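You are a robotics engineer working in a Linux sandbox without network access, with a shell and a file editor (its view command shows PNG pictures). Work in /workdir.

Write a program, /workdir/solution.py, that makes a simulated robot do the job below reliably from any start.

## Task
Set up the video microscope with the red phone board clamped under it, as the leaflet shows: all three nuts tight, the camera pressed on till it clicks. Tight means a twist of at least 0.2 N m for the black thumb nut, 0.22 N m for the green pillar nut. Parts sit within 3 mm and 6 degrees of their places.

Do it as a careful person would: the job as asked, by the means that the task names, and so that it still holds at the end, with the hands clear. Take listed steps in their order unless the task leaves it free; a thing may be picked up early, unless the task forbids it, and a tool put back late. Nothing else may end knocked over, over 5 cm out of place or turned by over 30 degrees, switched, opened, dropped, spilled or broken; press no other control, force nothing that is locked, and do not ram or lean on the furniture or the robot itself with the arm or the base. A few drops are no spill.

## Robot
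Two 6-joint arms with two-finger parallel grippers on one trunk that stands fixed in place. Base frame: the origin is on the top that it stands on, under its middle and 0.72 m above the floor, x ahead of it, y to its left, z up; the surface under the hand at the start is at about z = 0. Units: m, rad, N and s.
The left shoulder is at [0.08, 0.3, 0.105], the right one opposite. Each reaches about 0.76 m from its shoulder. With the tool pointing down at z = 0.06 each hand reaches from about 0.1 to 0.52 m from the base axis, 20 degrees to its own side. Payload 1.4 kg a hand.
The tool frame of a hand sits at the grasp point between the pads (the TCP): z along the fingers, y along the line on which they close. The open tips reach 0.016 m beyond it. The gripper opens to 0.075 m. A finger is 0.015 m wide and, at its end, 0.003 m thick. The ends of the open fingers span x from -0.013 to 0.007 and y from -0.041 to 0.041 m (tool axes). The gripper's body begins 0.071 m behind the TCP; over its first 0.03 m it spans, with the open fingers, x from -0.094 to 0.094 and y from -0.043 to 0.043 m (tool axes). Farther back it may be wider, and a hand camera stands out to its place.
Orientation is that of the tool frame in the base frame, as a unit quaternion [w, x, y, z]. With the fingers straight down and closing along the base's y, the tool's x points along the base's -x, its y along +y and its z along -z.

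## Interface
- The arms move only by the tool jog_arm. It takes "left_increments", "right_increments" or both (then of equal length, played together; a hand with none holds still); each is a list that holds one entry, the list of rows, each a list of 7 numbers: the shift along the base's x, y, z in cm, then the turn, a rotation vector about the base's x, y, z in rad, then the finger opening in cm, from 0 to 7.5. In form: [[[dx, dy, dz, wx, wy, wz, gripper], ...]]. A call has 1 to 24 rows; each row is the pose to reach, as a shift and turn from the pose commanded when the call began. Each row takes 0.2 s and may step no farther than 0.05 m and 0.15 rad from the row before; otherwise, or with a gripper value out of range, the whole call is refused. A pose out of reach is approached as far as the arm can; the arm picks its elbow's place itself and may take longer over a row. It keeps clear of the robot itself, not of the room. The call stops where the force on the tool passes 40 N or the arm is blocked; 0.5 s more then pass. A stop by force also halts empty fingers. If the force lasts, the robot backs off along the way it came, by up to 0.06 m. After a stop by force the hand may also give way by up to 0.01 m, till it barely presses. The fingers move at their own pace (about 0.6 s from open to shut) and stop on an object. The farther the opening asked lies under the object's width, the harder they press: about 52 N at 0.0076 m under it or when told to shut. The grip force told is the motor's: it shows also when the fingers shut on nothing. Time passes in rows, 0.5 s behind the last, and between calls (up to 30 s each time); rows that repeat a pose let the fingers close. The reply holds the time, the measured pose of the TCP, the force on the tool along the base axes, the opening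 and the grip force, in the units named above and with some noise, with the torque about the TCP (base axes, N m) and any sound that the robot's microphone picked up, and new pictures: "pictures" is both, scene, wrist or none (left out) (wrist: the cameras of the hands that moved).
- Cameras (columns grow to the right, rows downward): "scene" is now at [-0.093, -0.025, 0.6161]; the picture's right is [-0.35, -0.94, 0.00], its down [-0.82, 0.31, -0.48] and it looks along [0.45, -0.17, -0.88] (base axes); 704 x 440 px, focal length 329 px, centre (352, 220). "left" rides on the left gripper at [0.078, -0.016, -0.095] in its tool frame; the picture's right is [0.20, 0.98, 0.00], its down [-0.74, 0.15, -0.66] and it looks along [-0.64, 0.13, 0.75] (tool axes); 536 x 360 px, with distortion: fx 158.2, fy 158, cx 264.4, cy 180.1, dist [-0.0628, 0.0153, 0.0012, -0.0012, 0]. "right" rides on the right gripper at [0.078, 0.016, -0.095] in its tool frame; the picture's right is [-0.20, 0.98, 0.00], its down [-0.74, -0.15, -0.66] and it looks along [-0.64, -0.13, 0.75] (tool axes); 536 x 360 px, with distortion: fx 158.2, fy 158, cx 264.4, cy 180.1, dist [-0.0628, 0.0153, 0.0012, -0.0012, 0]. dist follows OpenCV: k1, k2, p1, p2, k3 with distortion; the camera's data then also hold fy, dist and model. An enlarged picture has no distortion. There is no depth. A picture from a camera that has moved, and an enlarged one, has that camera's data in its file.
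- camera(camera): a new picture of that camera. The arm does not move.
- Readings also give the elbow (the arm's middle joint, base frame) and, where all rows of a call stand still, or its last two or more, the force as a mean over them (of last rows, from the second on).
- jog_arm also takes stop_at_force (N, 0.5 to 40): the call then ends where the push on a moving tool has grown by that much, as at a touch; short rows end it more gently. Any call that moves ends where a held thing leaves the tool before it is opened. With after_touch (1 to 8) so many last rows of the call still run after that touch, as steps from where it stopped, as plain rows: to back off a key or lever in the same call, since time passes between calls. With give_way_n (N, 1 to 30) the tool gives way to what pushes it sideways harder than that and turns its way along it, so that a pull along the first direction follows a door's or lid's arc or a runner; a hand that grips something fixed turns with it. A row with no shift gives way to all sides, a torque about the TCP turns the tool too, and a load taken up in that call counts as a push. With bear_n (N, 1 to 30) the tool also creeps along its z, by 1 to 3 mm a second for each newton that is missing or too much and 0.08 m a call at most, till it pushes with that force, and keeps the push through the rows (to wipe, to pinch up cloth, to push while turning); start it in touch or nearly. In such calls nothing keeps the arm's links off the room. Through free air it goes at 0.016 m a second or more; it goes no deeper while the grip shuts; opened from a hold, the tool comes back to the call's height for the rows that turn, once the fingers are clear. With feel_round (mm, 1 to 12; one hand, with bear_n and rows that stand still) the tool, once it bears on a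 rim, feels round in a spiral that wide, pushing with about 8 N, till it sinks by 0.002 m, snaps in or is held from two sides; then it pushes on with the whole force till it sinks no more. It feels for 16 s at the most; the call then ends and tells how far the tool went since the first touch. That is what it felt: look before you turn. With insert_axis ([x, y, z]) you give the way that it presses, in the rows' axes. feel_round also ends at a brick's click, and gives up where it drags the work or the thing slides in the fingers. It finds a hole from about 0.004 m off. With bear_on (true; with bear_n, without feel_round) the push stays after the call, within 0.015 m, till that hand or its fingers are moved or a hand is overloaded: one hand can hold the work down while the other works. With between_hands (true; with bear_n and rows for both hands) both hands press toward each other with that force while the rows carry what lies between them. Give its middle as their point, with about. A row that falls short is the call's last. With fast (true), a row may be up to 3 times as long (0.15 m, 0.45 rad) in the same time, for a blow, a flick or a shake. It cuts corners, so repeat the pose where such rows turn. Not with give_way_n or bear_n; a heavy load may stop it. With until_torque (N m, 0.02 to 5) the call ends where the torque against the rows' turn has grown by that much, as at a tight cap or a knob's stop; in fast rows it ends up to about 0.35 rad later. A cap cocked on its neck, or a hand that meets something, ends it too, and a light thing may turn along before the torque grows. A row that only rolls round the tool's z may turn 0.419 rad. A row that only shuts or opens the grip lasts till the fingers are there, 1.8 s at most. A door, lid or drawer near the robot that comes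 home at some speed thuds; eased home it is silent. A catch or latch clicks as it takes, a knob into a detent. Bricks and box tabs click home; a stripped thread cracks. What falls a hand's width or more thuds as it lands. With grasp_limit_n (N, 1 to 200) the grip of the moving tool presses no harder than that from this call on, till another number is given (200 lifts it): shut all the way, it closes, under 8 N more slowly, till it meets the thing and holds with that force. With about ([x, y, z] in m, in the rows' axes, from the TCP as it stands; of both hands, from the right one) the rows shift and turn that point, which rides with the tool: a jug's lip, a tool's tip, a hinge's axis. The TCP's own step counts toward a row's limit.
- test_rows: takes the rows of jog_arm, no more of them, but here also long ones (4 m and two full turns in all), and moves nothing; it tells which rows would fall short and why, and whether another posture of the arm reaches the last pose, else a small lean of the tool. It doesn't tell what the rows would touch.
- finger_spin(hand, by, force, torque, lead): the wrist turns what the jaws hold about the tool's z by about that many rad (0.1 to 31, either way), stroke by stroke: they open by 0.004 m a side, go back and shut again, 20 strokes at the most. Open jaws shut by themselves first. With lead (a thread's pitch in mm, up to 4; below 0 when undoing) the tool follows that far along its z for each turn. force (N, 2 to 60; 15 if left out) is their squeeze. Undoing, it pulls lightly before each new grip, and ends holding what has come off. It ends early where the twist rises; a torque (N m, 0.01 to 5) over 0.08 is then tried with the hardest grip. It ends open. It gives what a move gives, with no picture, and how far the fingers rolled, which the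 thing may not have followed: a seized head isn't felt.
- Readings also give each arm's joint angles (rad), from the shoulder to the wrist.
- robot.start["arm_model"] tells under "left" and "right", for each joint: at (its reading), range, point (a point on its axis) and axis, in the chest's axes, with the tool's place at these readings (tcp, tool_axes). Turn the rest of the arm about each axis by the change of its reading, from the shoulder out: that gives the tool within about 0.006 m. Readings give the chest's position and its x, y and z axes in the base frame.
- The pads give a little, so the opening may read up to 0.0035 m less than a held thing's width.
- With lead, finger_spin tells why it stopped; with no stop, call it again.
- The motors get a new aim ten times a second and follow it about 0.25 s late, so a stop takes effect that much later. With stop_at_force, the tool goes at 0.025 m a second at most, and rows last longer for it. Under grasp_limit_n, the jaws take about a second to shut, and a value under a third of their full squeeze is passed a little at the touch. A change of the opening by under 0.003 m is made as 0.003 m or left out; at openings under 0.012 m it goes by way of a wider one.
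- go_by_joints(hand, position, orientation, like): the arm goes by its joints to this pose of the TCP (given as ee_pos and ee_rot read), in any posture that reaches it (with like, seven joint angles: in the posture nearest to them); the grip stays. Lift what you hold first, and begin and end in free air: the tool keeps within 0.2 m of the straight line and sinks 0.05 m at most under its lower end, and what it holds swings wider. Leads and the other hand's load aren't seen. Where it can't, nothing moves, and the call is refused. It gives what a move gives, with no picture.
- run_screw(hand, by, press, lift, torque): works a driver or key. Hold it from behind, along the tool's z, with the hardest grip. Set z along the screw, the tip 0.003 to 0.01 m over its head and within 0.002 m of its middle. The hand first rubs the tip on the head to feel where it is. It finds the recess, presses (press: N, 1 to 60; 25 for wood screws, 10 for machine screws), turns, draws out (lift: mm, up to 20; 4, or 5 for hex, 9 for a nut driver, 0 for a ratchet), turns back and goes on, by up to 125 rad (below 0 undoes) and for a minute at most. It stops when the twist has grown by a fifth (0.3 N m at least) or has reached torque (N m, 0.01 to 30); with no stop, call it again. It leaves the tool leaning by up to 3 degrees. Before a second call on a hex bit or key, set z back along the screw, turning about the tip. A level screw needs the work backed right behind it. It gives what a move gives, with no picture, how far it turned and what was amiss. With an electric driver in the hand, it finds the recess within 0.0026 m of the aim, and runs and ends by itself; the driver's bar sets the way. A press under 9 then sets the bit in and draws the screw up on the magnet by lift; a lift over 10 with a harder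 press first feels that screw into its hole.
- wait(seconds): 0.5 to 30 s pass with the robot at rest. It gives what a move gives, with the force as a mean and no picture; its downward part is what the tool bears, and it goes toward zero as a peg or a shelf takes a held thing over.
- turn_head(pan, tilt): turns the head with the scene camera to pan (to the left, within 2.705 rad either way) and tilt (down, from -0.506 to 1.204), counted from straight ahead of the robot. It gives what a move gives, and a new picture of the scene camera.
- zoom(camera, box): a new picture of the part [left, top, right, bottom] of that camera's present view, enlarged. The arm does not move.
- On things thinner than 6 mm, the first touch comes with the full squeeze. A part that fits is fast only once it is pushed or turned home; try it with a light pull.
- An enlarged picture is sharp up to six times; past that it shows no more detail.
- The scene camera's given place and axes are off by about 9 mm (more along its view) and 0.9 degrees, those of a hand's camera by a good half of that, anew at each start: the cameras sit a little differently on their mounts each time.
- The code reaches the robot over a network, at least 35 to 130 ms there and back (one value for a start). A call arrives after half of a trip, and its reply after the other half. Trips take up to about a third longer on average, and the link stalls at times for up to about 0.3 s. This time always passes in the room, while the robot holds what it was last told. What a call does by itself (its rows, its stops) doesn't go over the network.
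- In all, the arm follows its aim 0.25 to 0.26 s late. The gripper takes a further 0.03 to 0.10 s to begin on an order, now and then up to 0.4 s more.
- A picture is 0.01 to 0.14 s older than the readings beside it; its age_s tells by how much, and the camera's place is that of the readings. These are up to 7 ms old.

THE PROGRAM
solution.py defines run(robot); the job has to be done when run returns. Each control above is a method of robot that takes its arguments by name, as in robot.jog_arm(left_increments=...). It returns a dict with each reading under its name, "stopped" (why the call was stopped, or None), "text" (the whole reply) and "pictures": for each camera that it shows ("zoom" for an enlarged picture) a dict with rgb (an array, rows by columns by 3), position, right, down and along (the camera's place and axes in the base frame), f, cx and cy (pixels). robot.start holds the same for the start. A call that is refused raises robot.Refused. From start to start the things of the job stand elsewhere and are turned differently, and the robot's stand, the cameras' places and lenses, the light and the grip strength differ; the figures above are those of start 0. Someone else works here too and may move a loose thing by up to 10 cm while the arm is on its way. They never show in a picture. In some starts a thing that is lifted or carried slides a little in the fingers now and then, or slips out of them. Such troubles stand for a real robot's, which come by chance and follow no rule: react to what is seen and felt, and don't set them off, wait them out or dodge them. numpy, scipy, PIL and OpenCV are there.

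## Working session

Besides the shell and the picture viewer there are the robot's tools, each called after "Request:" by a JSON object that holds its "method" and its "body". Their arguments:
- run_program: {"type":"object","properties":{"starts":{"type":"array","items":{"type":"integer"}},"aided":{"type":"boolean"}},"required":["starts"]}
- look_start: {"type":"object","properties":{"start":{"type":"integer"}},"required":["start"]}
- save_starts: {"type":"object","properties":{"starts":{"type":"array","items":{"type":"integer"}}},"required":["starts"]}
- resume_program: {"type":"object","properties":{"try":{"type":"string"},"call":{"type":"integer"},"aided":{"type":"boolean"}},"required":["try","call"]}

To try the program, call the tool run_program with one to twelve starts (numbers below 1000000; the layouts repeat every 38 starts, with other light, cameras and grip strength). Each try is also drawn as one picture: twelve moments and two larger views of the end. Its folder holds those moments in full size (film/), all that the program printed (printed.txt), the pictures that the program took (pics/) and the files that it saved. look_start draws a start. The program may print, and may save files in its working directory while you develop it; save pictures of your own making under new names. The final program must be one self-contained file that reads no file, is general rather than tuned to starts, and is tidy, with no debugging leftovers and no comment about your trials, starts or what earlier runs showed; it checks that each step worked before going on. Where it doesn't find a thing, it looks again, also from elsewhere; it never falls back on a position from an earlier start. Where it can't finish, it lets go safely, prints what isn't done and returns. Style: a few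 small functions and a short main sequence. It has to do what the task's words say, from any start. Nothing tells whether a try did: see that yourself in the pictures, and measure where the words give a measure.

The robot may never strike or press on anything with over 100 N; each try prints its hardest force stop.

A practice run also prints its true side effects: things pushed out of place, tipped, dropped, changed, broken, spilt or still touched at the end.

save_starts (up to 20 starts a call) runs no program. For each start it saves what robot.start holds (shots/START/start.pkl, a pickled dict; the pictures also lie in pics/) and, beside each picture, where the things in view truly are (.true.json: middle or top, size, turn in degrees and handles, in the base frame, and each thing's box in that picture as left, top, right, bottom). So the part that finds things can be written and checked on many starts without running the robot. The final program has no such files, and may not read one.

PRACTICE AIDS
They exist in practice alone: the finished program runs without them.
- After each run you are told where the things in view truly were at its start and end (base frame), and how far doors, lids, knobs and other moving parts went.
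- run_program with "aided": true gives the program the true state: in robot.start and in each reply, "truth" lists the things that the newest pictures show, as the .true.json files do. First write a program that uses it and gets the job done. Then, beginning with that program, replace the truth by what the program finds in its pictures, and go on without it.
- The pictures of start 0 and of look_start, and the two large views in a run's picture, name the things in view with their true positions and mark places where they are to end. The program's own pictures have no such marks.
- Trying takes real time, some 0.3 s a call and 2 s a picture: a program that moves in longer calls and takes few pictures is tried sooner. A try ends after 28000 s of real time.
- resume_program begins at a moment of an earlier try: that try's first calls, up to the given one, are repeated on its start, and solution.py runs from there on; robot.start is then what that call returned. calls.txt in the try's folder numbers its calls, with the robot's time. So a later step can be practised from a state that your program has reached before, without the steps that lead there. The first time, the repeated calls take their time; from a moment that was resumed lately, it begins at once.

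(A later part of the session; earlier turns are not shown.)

View /workdir/runs/043_start1/film.png

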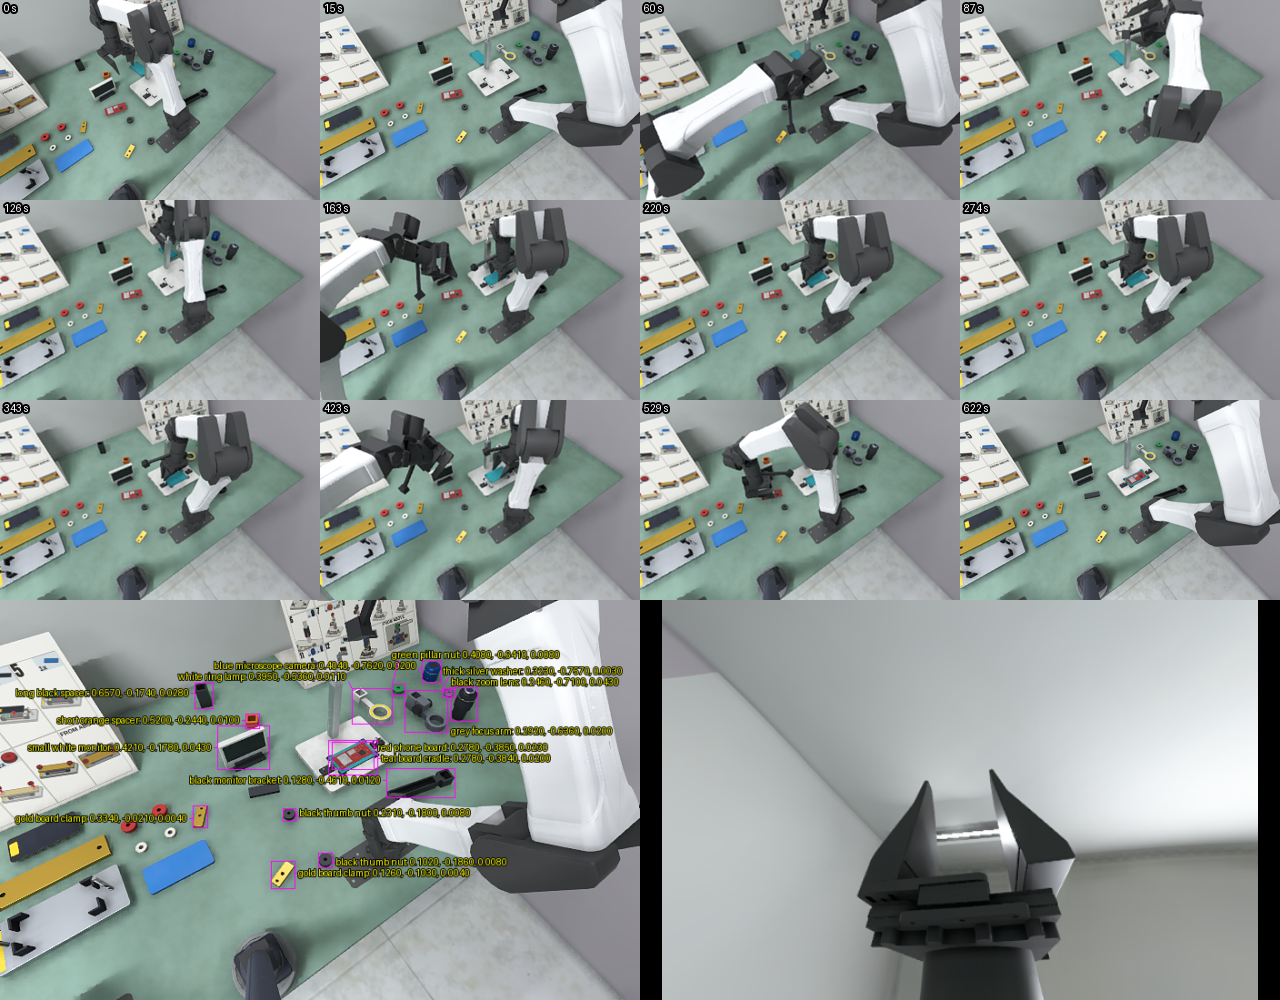

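```bash
cd /workdir; wc -l dev/src/*
```

```text
   107 dev/src/00_base.py
   128 dev/src/10_solid.py
   115 dev/src/15_models.py
   172 dev/src/20_vision.py
   139 dev/src/25_search.py
    49 dev/src/30_kin.py
    87 dev/src/40_belief.py
   272 dev/src/50_arm.py
   265 dev/src/60_bench.py
   347 dev/src/70_plan.py
   186 dev/src/80_survey.py
   361 dev/src/85_skills.py
   116 dev/src/90_main.py
  2344 total
```

```bash
cd /workdir; cat dev/src/00_base* dev/src/30_kin* dev/src/50_arm*
```

```text
"""Sets up the video microscope as its leaflet shows.

Every part has a small solid model. Its place is found by fitting that model's edges to enlarged pictures, both
where it lies and in the fingers, and it is then steered onto its seat relative to the stand seen in the same view.
Lengths are in mm, angles in rad; poses are 4 x 4 matrices in the base frame.
"""
import math
from contextlib import contextmanager, suppress
from dataclasses import dataclass, replace
from functools import lru_cache
from itertools import islice, product

import cv2
import numpy as np
from scipy import ndimage
from scipy.sparse.csgraph import dijkstra
from scipy.spatial.distance import cdist
from scipy.spatial.transform import Rotation

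PI = math.pi
UP = np.array([0.0, 0.0, 1.0])


class Trouble(Exception):
    """A step did not work out."""


class Hopeless(Exception):
    """The job cannot go on."""


# ---------------------------------------------------------------- poses

def rx(a):
    c, s = math.cos(a), math.sin(a)
    return np.array([[1, 0, 0], [0, c, -s], [0, s, c]])


def ry(a):
    c, s = math.cos(a), math.sin(a)
    return np.array([[c, 0, s], [0, 1, 0], [-s, 0, c]])


def rz(a):
    c, s = math.cos(a), math.sin(a)
    return np.array([[c, -s, 0], [s, c, 0], [0, 0, 1]])


def rot(vector):
    return cv2.Rodrigues(np.array(vector, float))[0]


def rotvec(R):
    return Rotation.from_matrix(R).as_rotvec()


def pose(p=(0, 0, 0), R=None):
    T = np.eye(4)
    T[:3, 3] = p
    if R is not None:
        T[:3, :3] = R
    return T


def inv(T):
    return pose(-T[:3, :3].T @ T[:3, 3], T[:3, :3].T)


def apply(T, points):
    return np.asarray(points) @ T[:3, :3].T + T[:3, 3]


def moved(T, d):
    """T shifted by d[:3] and turned about its own origin by d[3:], both in the axes that T is given in."""
    return pose(T[:3, 3] + d[:3], rot(d[3:]) @ T[:3, :3])


def gap(A, B):
    """The move that takes A to B."""
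    return np.r_[B[:3, 3] - A[:3, 3], rotvec(B[:3, :3] @ A[:3, :3].T)]


def lifted(T, height):
    return pose(T[:3, 3] + UP * height, T[:3, :3])


def yaw_of(T):
    return math.atan2(T[1, 0] - T[0, 1], T[0, 0] + T[1, 1])


def levelled(T, like):
    """The pose like, shifted and turned on the level to where T is."""
    return pose((*T[:2, 3], like[2, 3]), rz(yaw_of(T @ inv(like))) @ like[:3, :3])


def norm(v):
    return float(np.linalg.norm(v))


def unit(v):
    return v / np.maximum(np.linalg.norm(v, axis=-1, keepdims=True), 1e-9)


def dots(a, b):
    return np.einsum('...i,...i->...', a, b)


# ---------------------------------------------------------------- kinematics

SIDE = {'left': 1, 'right': -1}
UPPER_ARM, FOREARM, FOREARM_BEND, WRIST, HAND = 264.0, 252.2, 0.2405, 74.0, np.array([44.0, 0.0, 166.3])
Q_LOW = np.array([-2.58, -1.535, 0.035, -1.535, -1.535, -2.059])
Q_HIGH = np.array([2.58, 2.059, 3.054, 1.535, 1.535, 2.059])


def links(hand, q):
    """The shoulder, elbow, wrist and hand points, and the tool's pose, at these joint angles."""
    R = rz(q[0])
    shoulder = np.array([60, 300 * SIDE[hand], 105]) + 20 * R[:, 0]
    elbow = shoulder + UPPER_ARM * (R @ ry(q[1])[:, 2])
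    wrist = elbow + FOREARM * (R @ ry(q[1] + q[2] - FOREARM_BEND)[:, 2])
    R = R @ ry(q[1] + q[2] + q[3])
    root = wrist + WRIST * R[:, 2]
    R = R @ rx(q[4]) @ rz(q[5])
    return shoulder, elbow, wrist, root, pose(root + R @ HAND, R)


def fk(hand, q):
    return links(hand, q)[4]


def ik(hand, T):
    """Joint angles for that tool pose (limits are not checked), or None out of reach."""
    w = T[:3, 3] - T[:3, :3] @ HAND - (60, 300 * SIDE[hand], 105)
    turn = math.atan2(w[1], w[0])
    M = rz(-turn) @ T[:3, :3]
    pitch = math.atan2(M[0, 2], M[2, 2]) % (2 * PI)
    out, up = math.hypot(w[0], w[1]) - 20 - WRIST * math.sin(pitch), w[2] - WRIST * math.cos(pitch)
    c = (out * out + up * up - UPPER_ARM ** 2 - FOREARM ** 2) / (2 * UPPER_ARM * FOREARM)
    if abs(c) > 1:
        return None
    bend = math.acos(c)
    lean = math.atan2(out, up) - math.atan2(FOREARM * math.sin(bend), UPPER_ARM + FOREARM * c)
    bend += FOREARM_BEND
    return np.array([turn, lean, bend, pitch - lean - bend, -math.asin(np.clip(M[1, 2], -1, 1)), math.atan2(M[1, 0], M[1, 1])])


def jacobian(hand, q):
    """The tool's move (shift, turn) for each joint's turn."""
    shoulder, elbow, wrist, root, T = links(hand, q)
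    R = rz(q[0])
    axes = np.array([UP, R[:, 1], R[:, 1], R[:, 1], R @ ry(q[1] + q[2] + q[3])[:, 0], T[:3, 2]])
    points = np.array([shoulder - 20 * R[:, 0], shoulder, elbow, wrist, root, root])
    return np.c_[np.cross(axes, T[:3, 3] - points), axes].T


# ---------------------------------------------------------------- arms and cameras

# How far the joints may be from their readings: for good, in one posture, and after one move.
JOINT_ERROR = np.array([[15, 15, 18, 35, 35, 50], [5.5, 5.5, 7, 8.5, 8.5, 8.5], [1.5, 0.6, 0.6, 1, 1.5, 2]]) / 1000
SWAY = np.diag((2.5 * JOINT_ERROR[1]) ** 2)                            # and now and then, as after a touch
PARKED = np.array([0.0, -0.7, 1.55, 0.6, 0.0, 0.0])
STIFFNESS = np.array([80, 80, 80, 10, 10, 10]) * 1000.0                # of the joints, in N mm per rad
MOST_SAG = np.array([4, 25, 20, 60, 40, 30]) / 1000
SHAKE = 0.011, -0.009, 0.007, -0.005, 0.0035, -0.002, 0, 0
WIDE_OPEN, FULL_SQUEEZE = 75.0, 200


class Stopped(Trouble):
    """A move ended before its last row."""


class Arm:
    """One arm. Its poses and joint angles are true ones, as far as they are known, not those that it reads."""

    def __init__(self, robot, belief, hand):
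        self.robot, self.belief, self.hand = robot, belief, hand
        self.errors, self.slot = np.zeros(18), belief.claim(self, np.diag(JOINT_ERROR.ravel() ** 2))
        self.held, self.held_width, self.clicked, self.foot = None, 0.0, False, pose((60, 300 * SIDE[hand], 0))
        self.other = None
        self.read(robot.start)
        self.aim, self.sag, self.opening = self.reading, np.zeros(6), WIDE_OPEN
        self.camera = Camera(robot, belief, hand, self, spread(4.5, 0.006))

    def read(self, reply):
        j, mirror = reply[self.hand + '_joint angles'], -SIDE[self.hand]
        q = np.array([mirror * j[0], j[1], j[3], j[4], mirror * (j[5] - PI / 2), mirror * j[6]])
        J, miss = jacobian(self.hand, q)[:3], 1000 * np.array(reply[self.hand + '_ee_pos']) - fk(self.hand, q)[:3, 3]
        self.reading = q + J.T @ np.linalg.solve(J @ J.T + np.eye(3) * 200 ** 2, miss)
        self.width = 1000 * reply[self.hand + '_width']
        self.clicked |= any(line.startswith('heard') and ('snap' in line or 'click' in line) for line in reply.get('text', '').split('\n'))

    @property
    def offset(self):
        return self.errors.reshape(3, 6).sum(0)

    @property
    def q(self):
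        return self.reading + self.offset

    @property
    def T(self):
        return fk(self.hand, self.q)

    @property
    def target(self):
        """Where the joints would come to rest if nothing held them back."""
        return self.aim + self.offset - self.sag

    @property
    def aimed(self):
        return fk(self.hand, self.target)

    def nudge(self, change):
        self.errors = self.errors + change

    def slope(self):
        H = np.zeros((6, Belief.SIZE))
        H[:, self.slot] = np.tile(jacobian(self.hand, self.q), 3)
        return H

    def loosen(self, cov):
        self.belief.fade(slice(self.slot.start + 6, self.slot.start + 12), 1.0, cov)

    def leeway(self, q):
        """How far the joints are from their ends."""
        return min((q - self.offset - Q_LOW).min(), (Q_HIGH - q + self.offset).min())

    def nimble(self, q):
        """Whether the arm is well away from its ends, from full stretch, and from having its hand over its own foot."""
        return self.leeway(q) > 0.015 and q[2] > 0.44 and (links(self.hand, q)[3] - links(self.hand, q)[0]) @ rz(q[0])[:, 0] > 25

    def solve(self, T, margin=0.02):
        q = ik(self.hand, T)
        return q if q is not None and self.leeway(q) > margin and q[2] > 0.45 else None

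    def eased(self, T, point):
        """The pose T, leant a little about that point if the wrist does not bend far enough for it."""
        q = ik(self.hand, T)
        excess = 0 if q is None else q[3] - self.offset[3] - Q_HIGH[3] + 0.03
        for lean in np.arange(0.02, 0.17, 0.02) if 0 < excess < 0.3 else ():
            leant = pose(point, rot(-lean * rz(q[0])[:, 1])) @ pose(-point) @ T
            if self.solve(leant, 0.03) is not None:
                return leant
        return T

    def take(self, reply):
        """Takes in the readings after a move."""
        before = self.reading
        self.read(reply)
        kept = np.repeat([1, math.exp(-(norm(self.reading - before) / 0.6) ** 2), 0], 6)
        self.errors *= kept
        self.belief.fade(self.slot, kept, np.diag(JOINT_ERROR.ravel() ** 2 * (1 - kept ** 2)))

    def send(self, path, **options):
        """Runs through these joint angles, one row each."""
        while path:
            aims, begin = [q - self.offset + self.sag for q in path[:24]], fk(self.hand, self.aim)
            lead = joint_steps(self.hand, self.aim, aims[0], 46.0, 0.142)[1:-1]
            aims, path = (lead + aims)[:24], path[24 - len(lead):]
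            rows = [[*map(float, gap(begin, fk(self.hand, q)) * (0.1, 0.1, 0.1, 1, 1, 1)), self.opening / 10] for q in aims]
            try:
                reply = self.robot.jog_arm(**{self.hand + '_increments': [rows]}, **options)
            except self.robot.Refused as refusal:
                raise Trouble(f'a move was refused: {refusal}') from refusal
            self.take(reply)
            self.aim = aims[-1]
            stop = reply['stopped'] or 'out of reach' in reply['text'] and 'a pose was out of reach'
            if stop:
                self.aim = self.reading
                self.take(self.robot.wait(seconds=1.0))
            if self.held and not self.opening and self.width < self.held_width - 5:
                lost, self.held = self.held, None
                lost.lose()
                raise Trouble(f'the {lost.name} slipped out of the fingers')
            if stop:
                raise Stopped(stop)

    def along(self, T, step=25.0, turn=0.1, start=None):
        """Joint angles on the straight line to T."""
        start = self.aimed if start is None else start
        way = gap(start, T)
        count = int(max(norm(way[:3]) / step, norm(way[3:]) / turn)) + 1
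        path = [self.solve(moved(start, way * (k + 1) / count), -0.01) for k in range(count)]
        if any(q is None for q in path):
            raise Trouble('a pose is out of reach')
        return path

    def line(self, T, step=25.0, **options):
        self.send(self.along(T, step), **options)

    def swing(self, *stops):
        """Goes straight in joint angles from each stop to the next, slowing down at each."""
        path = [self.target]
        for stop in stops:
            steps = joint_steps(self.hand, path[-1], stop, 32.0, 0.13)
            path += [(3 * steps[0] + steps[1]) / 4, *steps[1:-1], (steps[-2] + 3 * stop) / 4, stop]
        self.send(path[1:])

    def glide(self, T):
        """Goes to T and ends with a dying shake, which keeps friction from leaving an error and moves the tool as little as can be."""
        path = self.along(T, 12.0)
        J = jacobian(self.hand, path[-1])[:3] * np.array([[1], [1], [2]])
        signs = min(product((1, -1), (1.3,), (1.3, -1.3), *[(1, -1)] * 3), key=lambda s: norm(J @ s))
        self.send(path + [path[-1] + size * np.array(signs) for size in SHAKE])

    def settle(self, T, within):
        """Goes to T through free air, and allows from then on for the sag that shows there. Gives how far off it ends."""
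        for _ in range(3):
            self.glide(T)
            miss = gap(self.T, T)
            if max(norm(miss[:3] / within), norm(miss[3:]) / (0.01 * np.max(within))) < 1:
                break
            self.sag = np.clip(self.sag + 0.8 * (ik(self.hand, T) - self.q), -MOST_SAG, MOST_SAG)
        return norm(miss[:3])

    def pushing(self, T, point, force):
        """The joint angles to aim at, for the tool to stand at T and push that point straight down with that force."""
        q = self.along(T, start=T)[0]
        return q - force * (lever(point - T[:3, 3]) @ jacobian(self.hand, q))[2] / STIFFNESS

    def relax(self):
        """Stops pushing."""
        self.line(self.T, 6.0)

    def grip(self, opening, squeeze=FULL_SQUEEZE):
        self.opening, self.sag = opening, np.zeros(6)
        with suppress(Stopped):
            self.send([self.target] * (3 if squeeze == FULL_SQUEEZE else 8), grasp_limit_n=squeeze)

    def bodies(self, q):
        """The arm at those joint angles, as shapes with their poses; the fingers come first, the foot last."""
        shoulder, elbow, _, _, T = links(self.hand, q)
        return [(fingers(round(self.width), 1.5), T), (PALM, T), (FORE_LINK, pose(elbow, rz(q[0]) @ ry(q[1] + q[2]))),
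                (UPPER_LINK, pose(shoulder, rz(q[0]) @ ry(q[1]))), (FOOT, self.foot)]

    def spine(self, q):
        """Points along the upper arm, the forearm and the hand at those joint angles."""
        shoulder, elbow, wrist, root, T = links(self.hand, q)
        return np.r_[np.linspace(shoulder, elbow, 5)[:-1], np.linspace(elbow, wrist, 4), np.linspace(root, T[:3, 3], 4)]

    def balls(self, q, opening):
        """Balls that fill the arm at those joint angles, six for its links first."""
        _, elbow, wrist, _, T = links(self.hand, q)
        hand = hand_balls(round(opening), -16 * SIDE[self.hand])
        return np.r_[np.c_[np.linspace(elbow, wrist, 6), np.linspace(55, 42, 6)], np.c_[apply(T, hand[:, :3]), hand[:, 3]]]


def joint_steps(hand, a, b, step, turn):
    """Joint angles from a to b, close enough that the tool goes and turns no farther than that between two."""
    speeds = [jacobian(hand, a + (b - a) * share) @ (b - a) for share in (0, 0.25, 0.5, 0.75, 1)]
    count = max(max(norm(v[:3]) / step, norm(v[3:]) / turn, np.abs(b - a).max() / 0.2) for v in speeds)
    return list(np.linspace(a, b, int(count) + 2))


class Camera(Frame):
    def __init__(self, robot, belief, name, parent, cov):
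        self.robot, self.name, self.lens = robot, name, robot.start['pictures'][name]
        super().__init__(belief, parent, inv(parent.T) @ told_pose(self.lens), cov)
        self.size = np.array(self.lens['rgb'].shape[1::-1])

    def pixels(self, points):
        """Where the points lie in its whole picture."""
        v = apply(inv(self.T), points)
        v = np.clip(v[:, :2] / np.maximum(v[:, 2:], 1.0), -2, 2)
        k1, k2 = self.lens['dist'][:2] if 'dist' in self.lens else (0, 0)
        r2 = dots(v, v)[:, None]
        return v * (1 + k1 * r2 + k2 * r2 ** 2) * self.lens['f'] + (self.lens['cx'], self.lens['cy'])

    def recall(self, view):
        view.T = self.T

    def face(self, points):
        """Whether any of the points lie in its picture."""
        return (np.abs(self.pixels(points) / self.size - 0.5) < 0.47).all(1).any()

    def enlarge(self, corner, size):
        box = [int(round(v)) for v in (*corner, *(corner + size))]
        return self.robot.zoom(camera=self.name, box=box)['pictures']['zoom']

    def zoom(self, points, margin=8.0):
        """An enlarged picture of the points."""
        pixels = np.clip(self.pixels(points), 0, self.size)
        lo, hi = pixels.min(0), pixels.max(0)
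        margin *= self.lens['f'] / norm(np.mean(points, 0) - self.T[:3, 3])
        size = self.size * np.clip(((hi - lo + 2 * margin) / self.size).max(), 1 / 6, 0.8)
        return View(self.enlarge(np.clip((lo + hi - size) / 2, 0, self.size - size), size), self.T)


class Head(Camera):
    """The scene camera; it rides on the pose that the robot tells for it."""

    def __init__(self, robot, belief):
        self.told = told_pose(robot.start['pictures']['scene'])
        super().__init__(robot, belief, 'scene', Frame(belief, None, self.told, spread(0, 0)), spread(8.0, 0.012))

    def turn(self, pan, tilt=1.0):
        picture = self.robot.turn_head(pan=pan, tilt=tilt)['pictures']['scene']
        self.parent.local = self.told = told_pose(picture)
        self.loosen(spread(0.2, 0.0005))
        return picture

    def mosaic(self, pan, points, times=3):
        """The whole view at that pan, pieced together from enlarged pictures where the points lie."""
        whole = self.turn(pan)
        rgb = cv2.resize(np.ascontiguousarray(whole['rgb']), None, fx=times, fy=times)
        whole = dict(whole, rgb=rgb, **{key: whole[key] * times for key in ('f', 'cx', 'cy')})
        pixels, tile = self.pixels(points), self.size / times
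        for cell in np.unique(pixels[((pixels > 0) & (pixels < self.size)).all(1)] // tile, axis=0):
            part = self.enlarge(np.clip(cell * tile - 2, 0, self.size - tile - 4), tile + 4)
            k, (x, y), (width, height) = whole['f'] / part['f'], (cell * self.size).astype(int), self.size
            M = np.c_[np.eye(2) * k, [whole[c] - 0.5 - k * (part[c] - 0.5) - at for c, at in (('cx', x), ('cy', y))]]
            piece, plain = cv2.warpAffine(part['rgb'], M, (width, height), borderMode=cv2.BORDER_REPLICATE), rgb[y:y + height, x:x + width]
            plain[:] = np.minimum(piece * (plain.mean((0, 1)) / piece.mean((0, 1))), 255)
        return View(whole, self.T)

    def recall(self, view):
        """Takes the head to stand as it did for that view."""
        self.parent.local = view.told
        view.T = self.T

    def face(self, points):
        """Turns to the points, unless they are well in view."""
        self.parent.local, point = self.told, points.mean(0)
        if np.abs(self.pixels(point[None])[0] / self.size - 0.5).max() > 0.33:
            way = point - self.T[:3, 3]
            self.turn(math.atan2(way[1], way[0]), float(np.clip(math.atan2(-way[2], norm(way[:2])), 0.6, 1.15)))
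        return True
```

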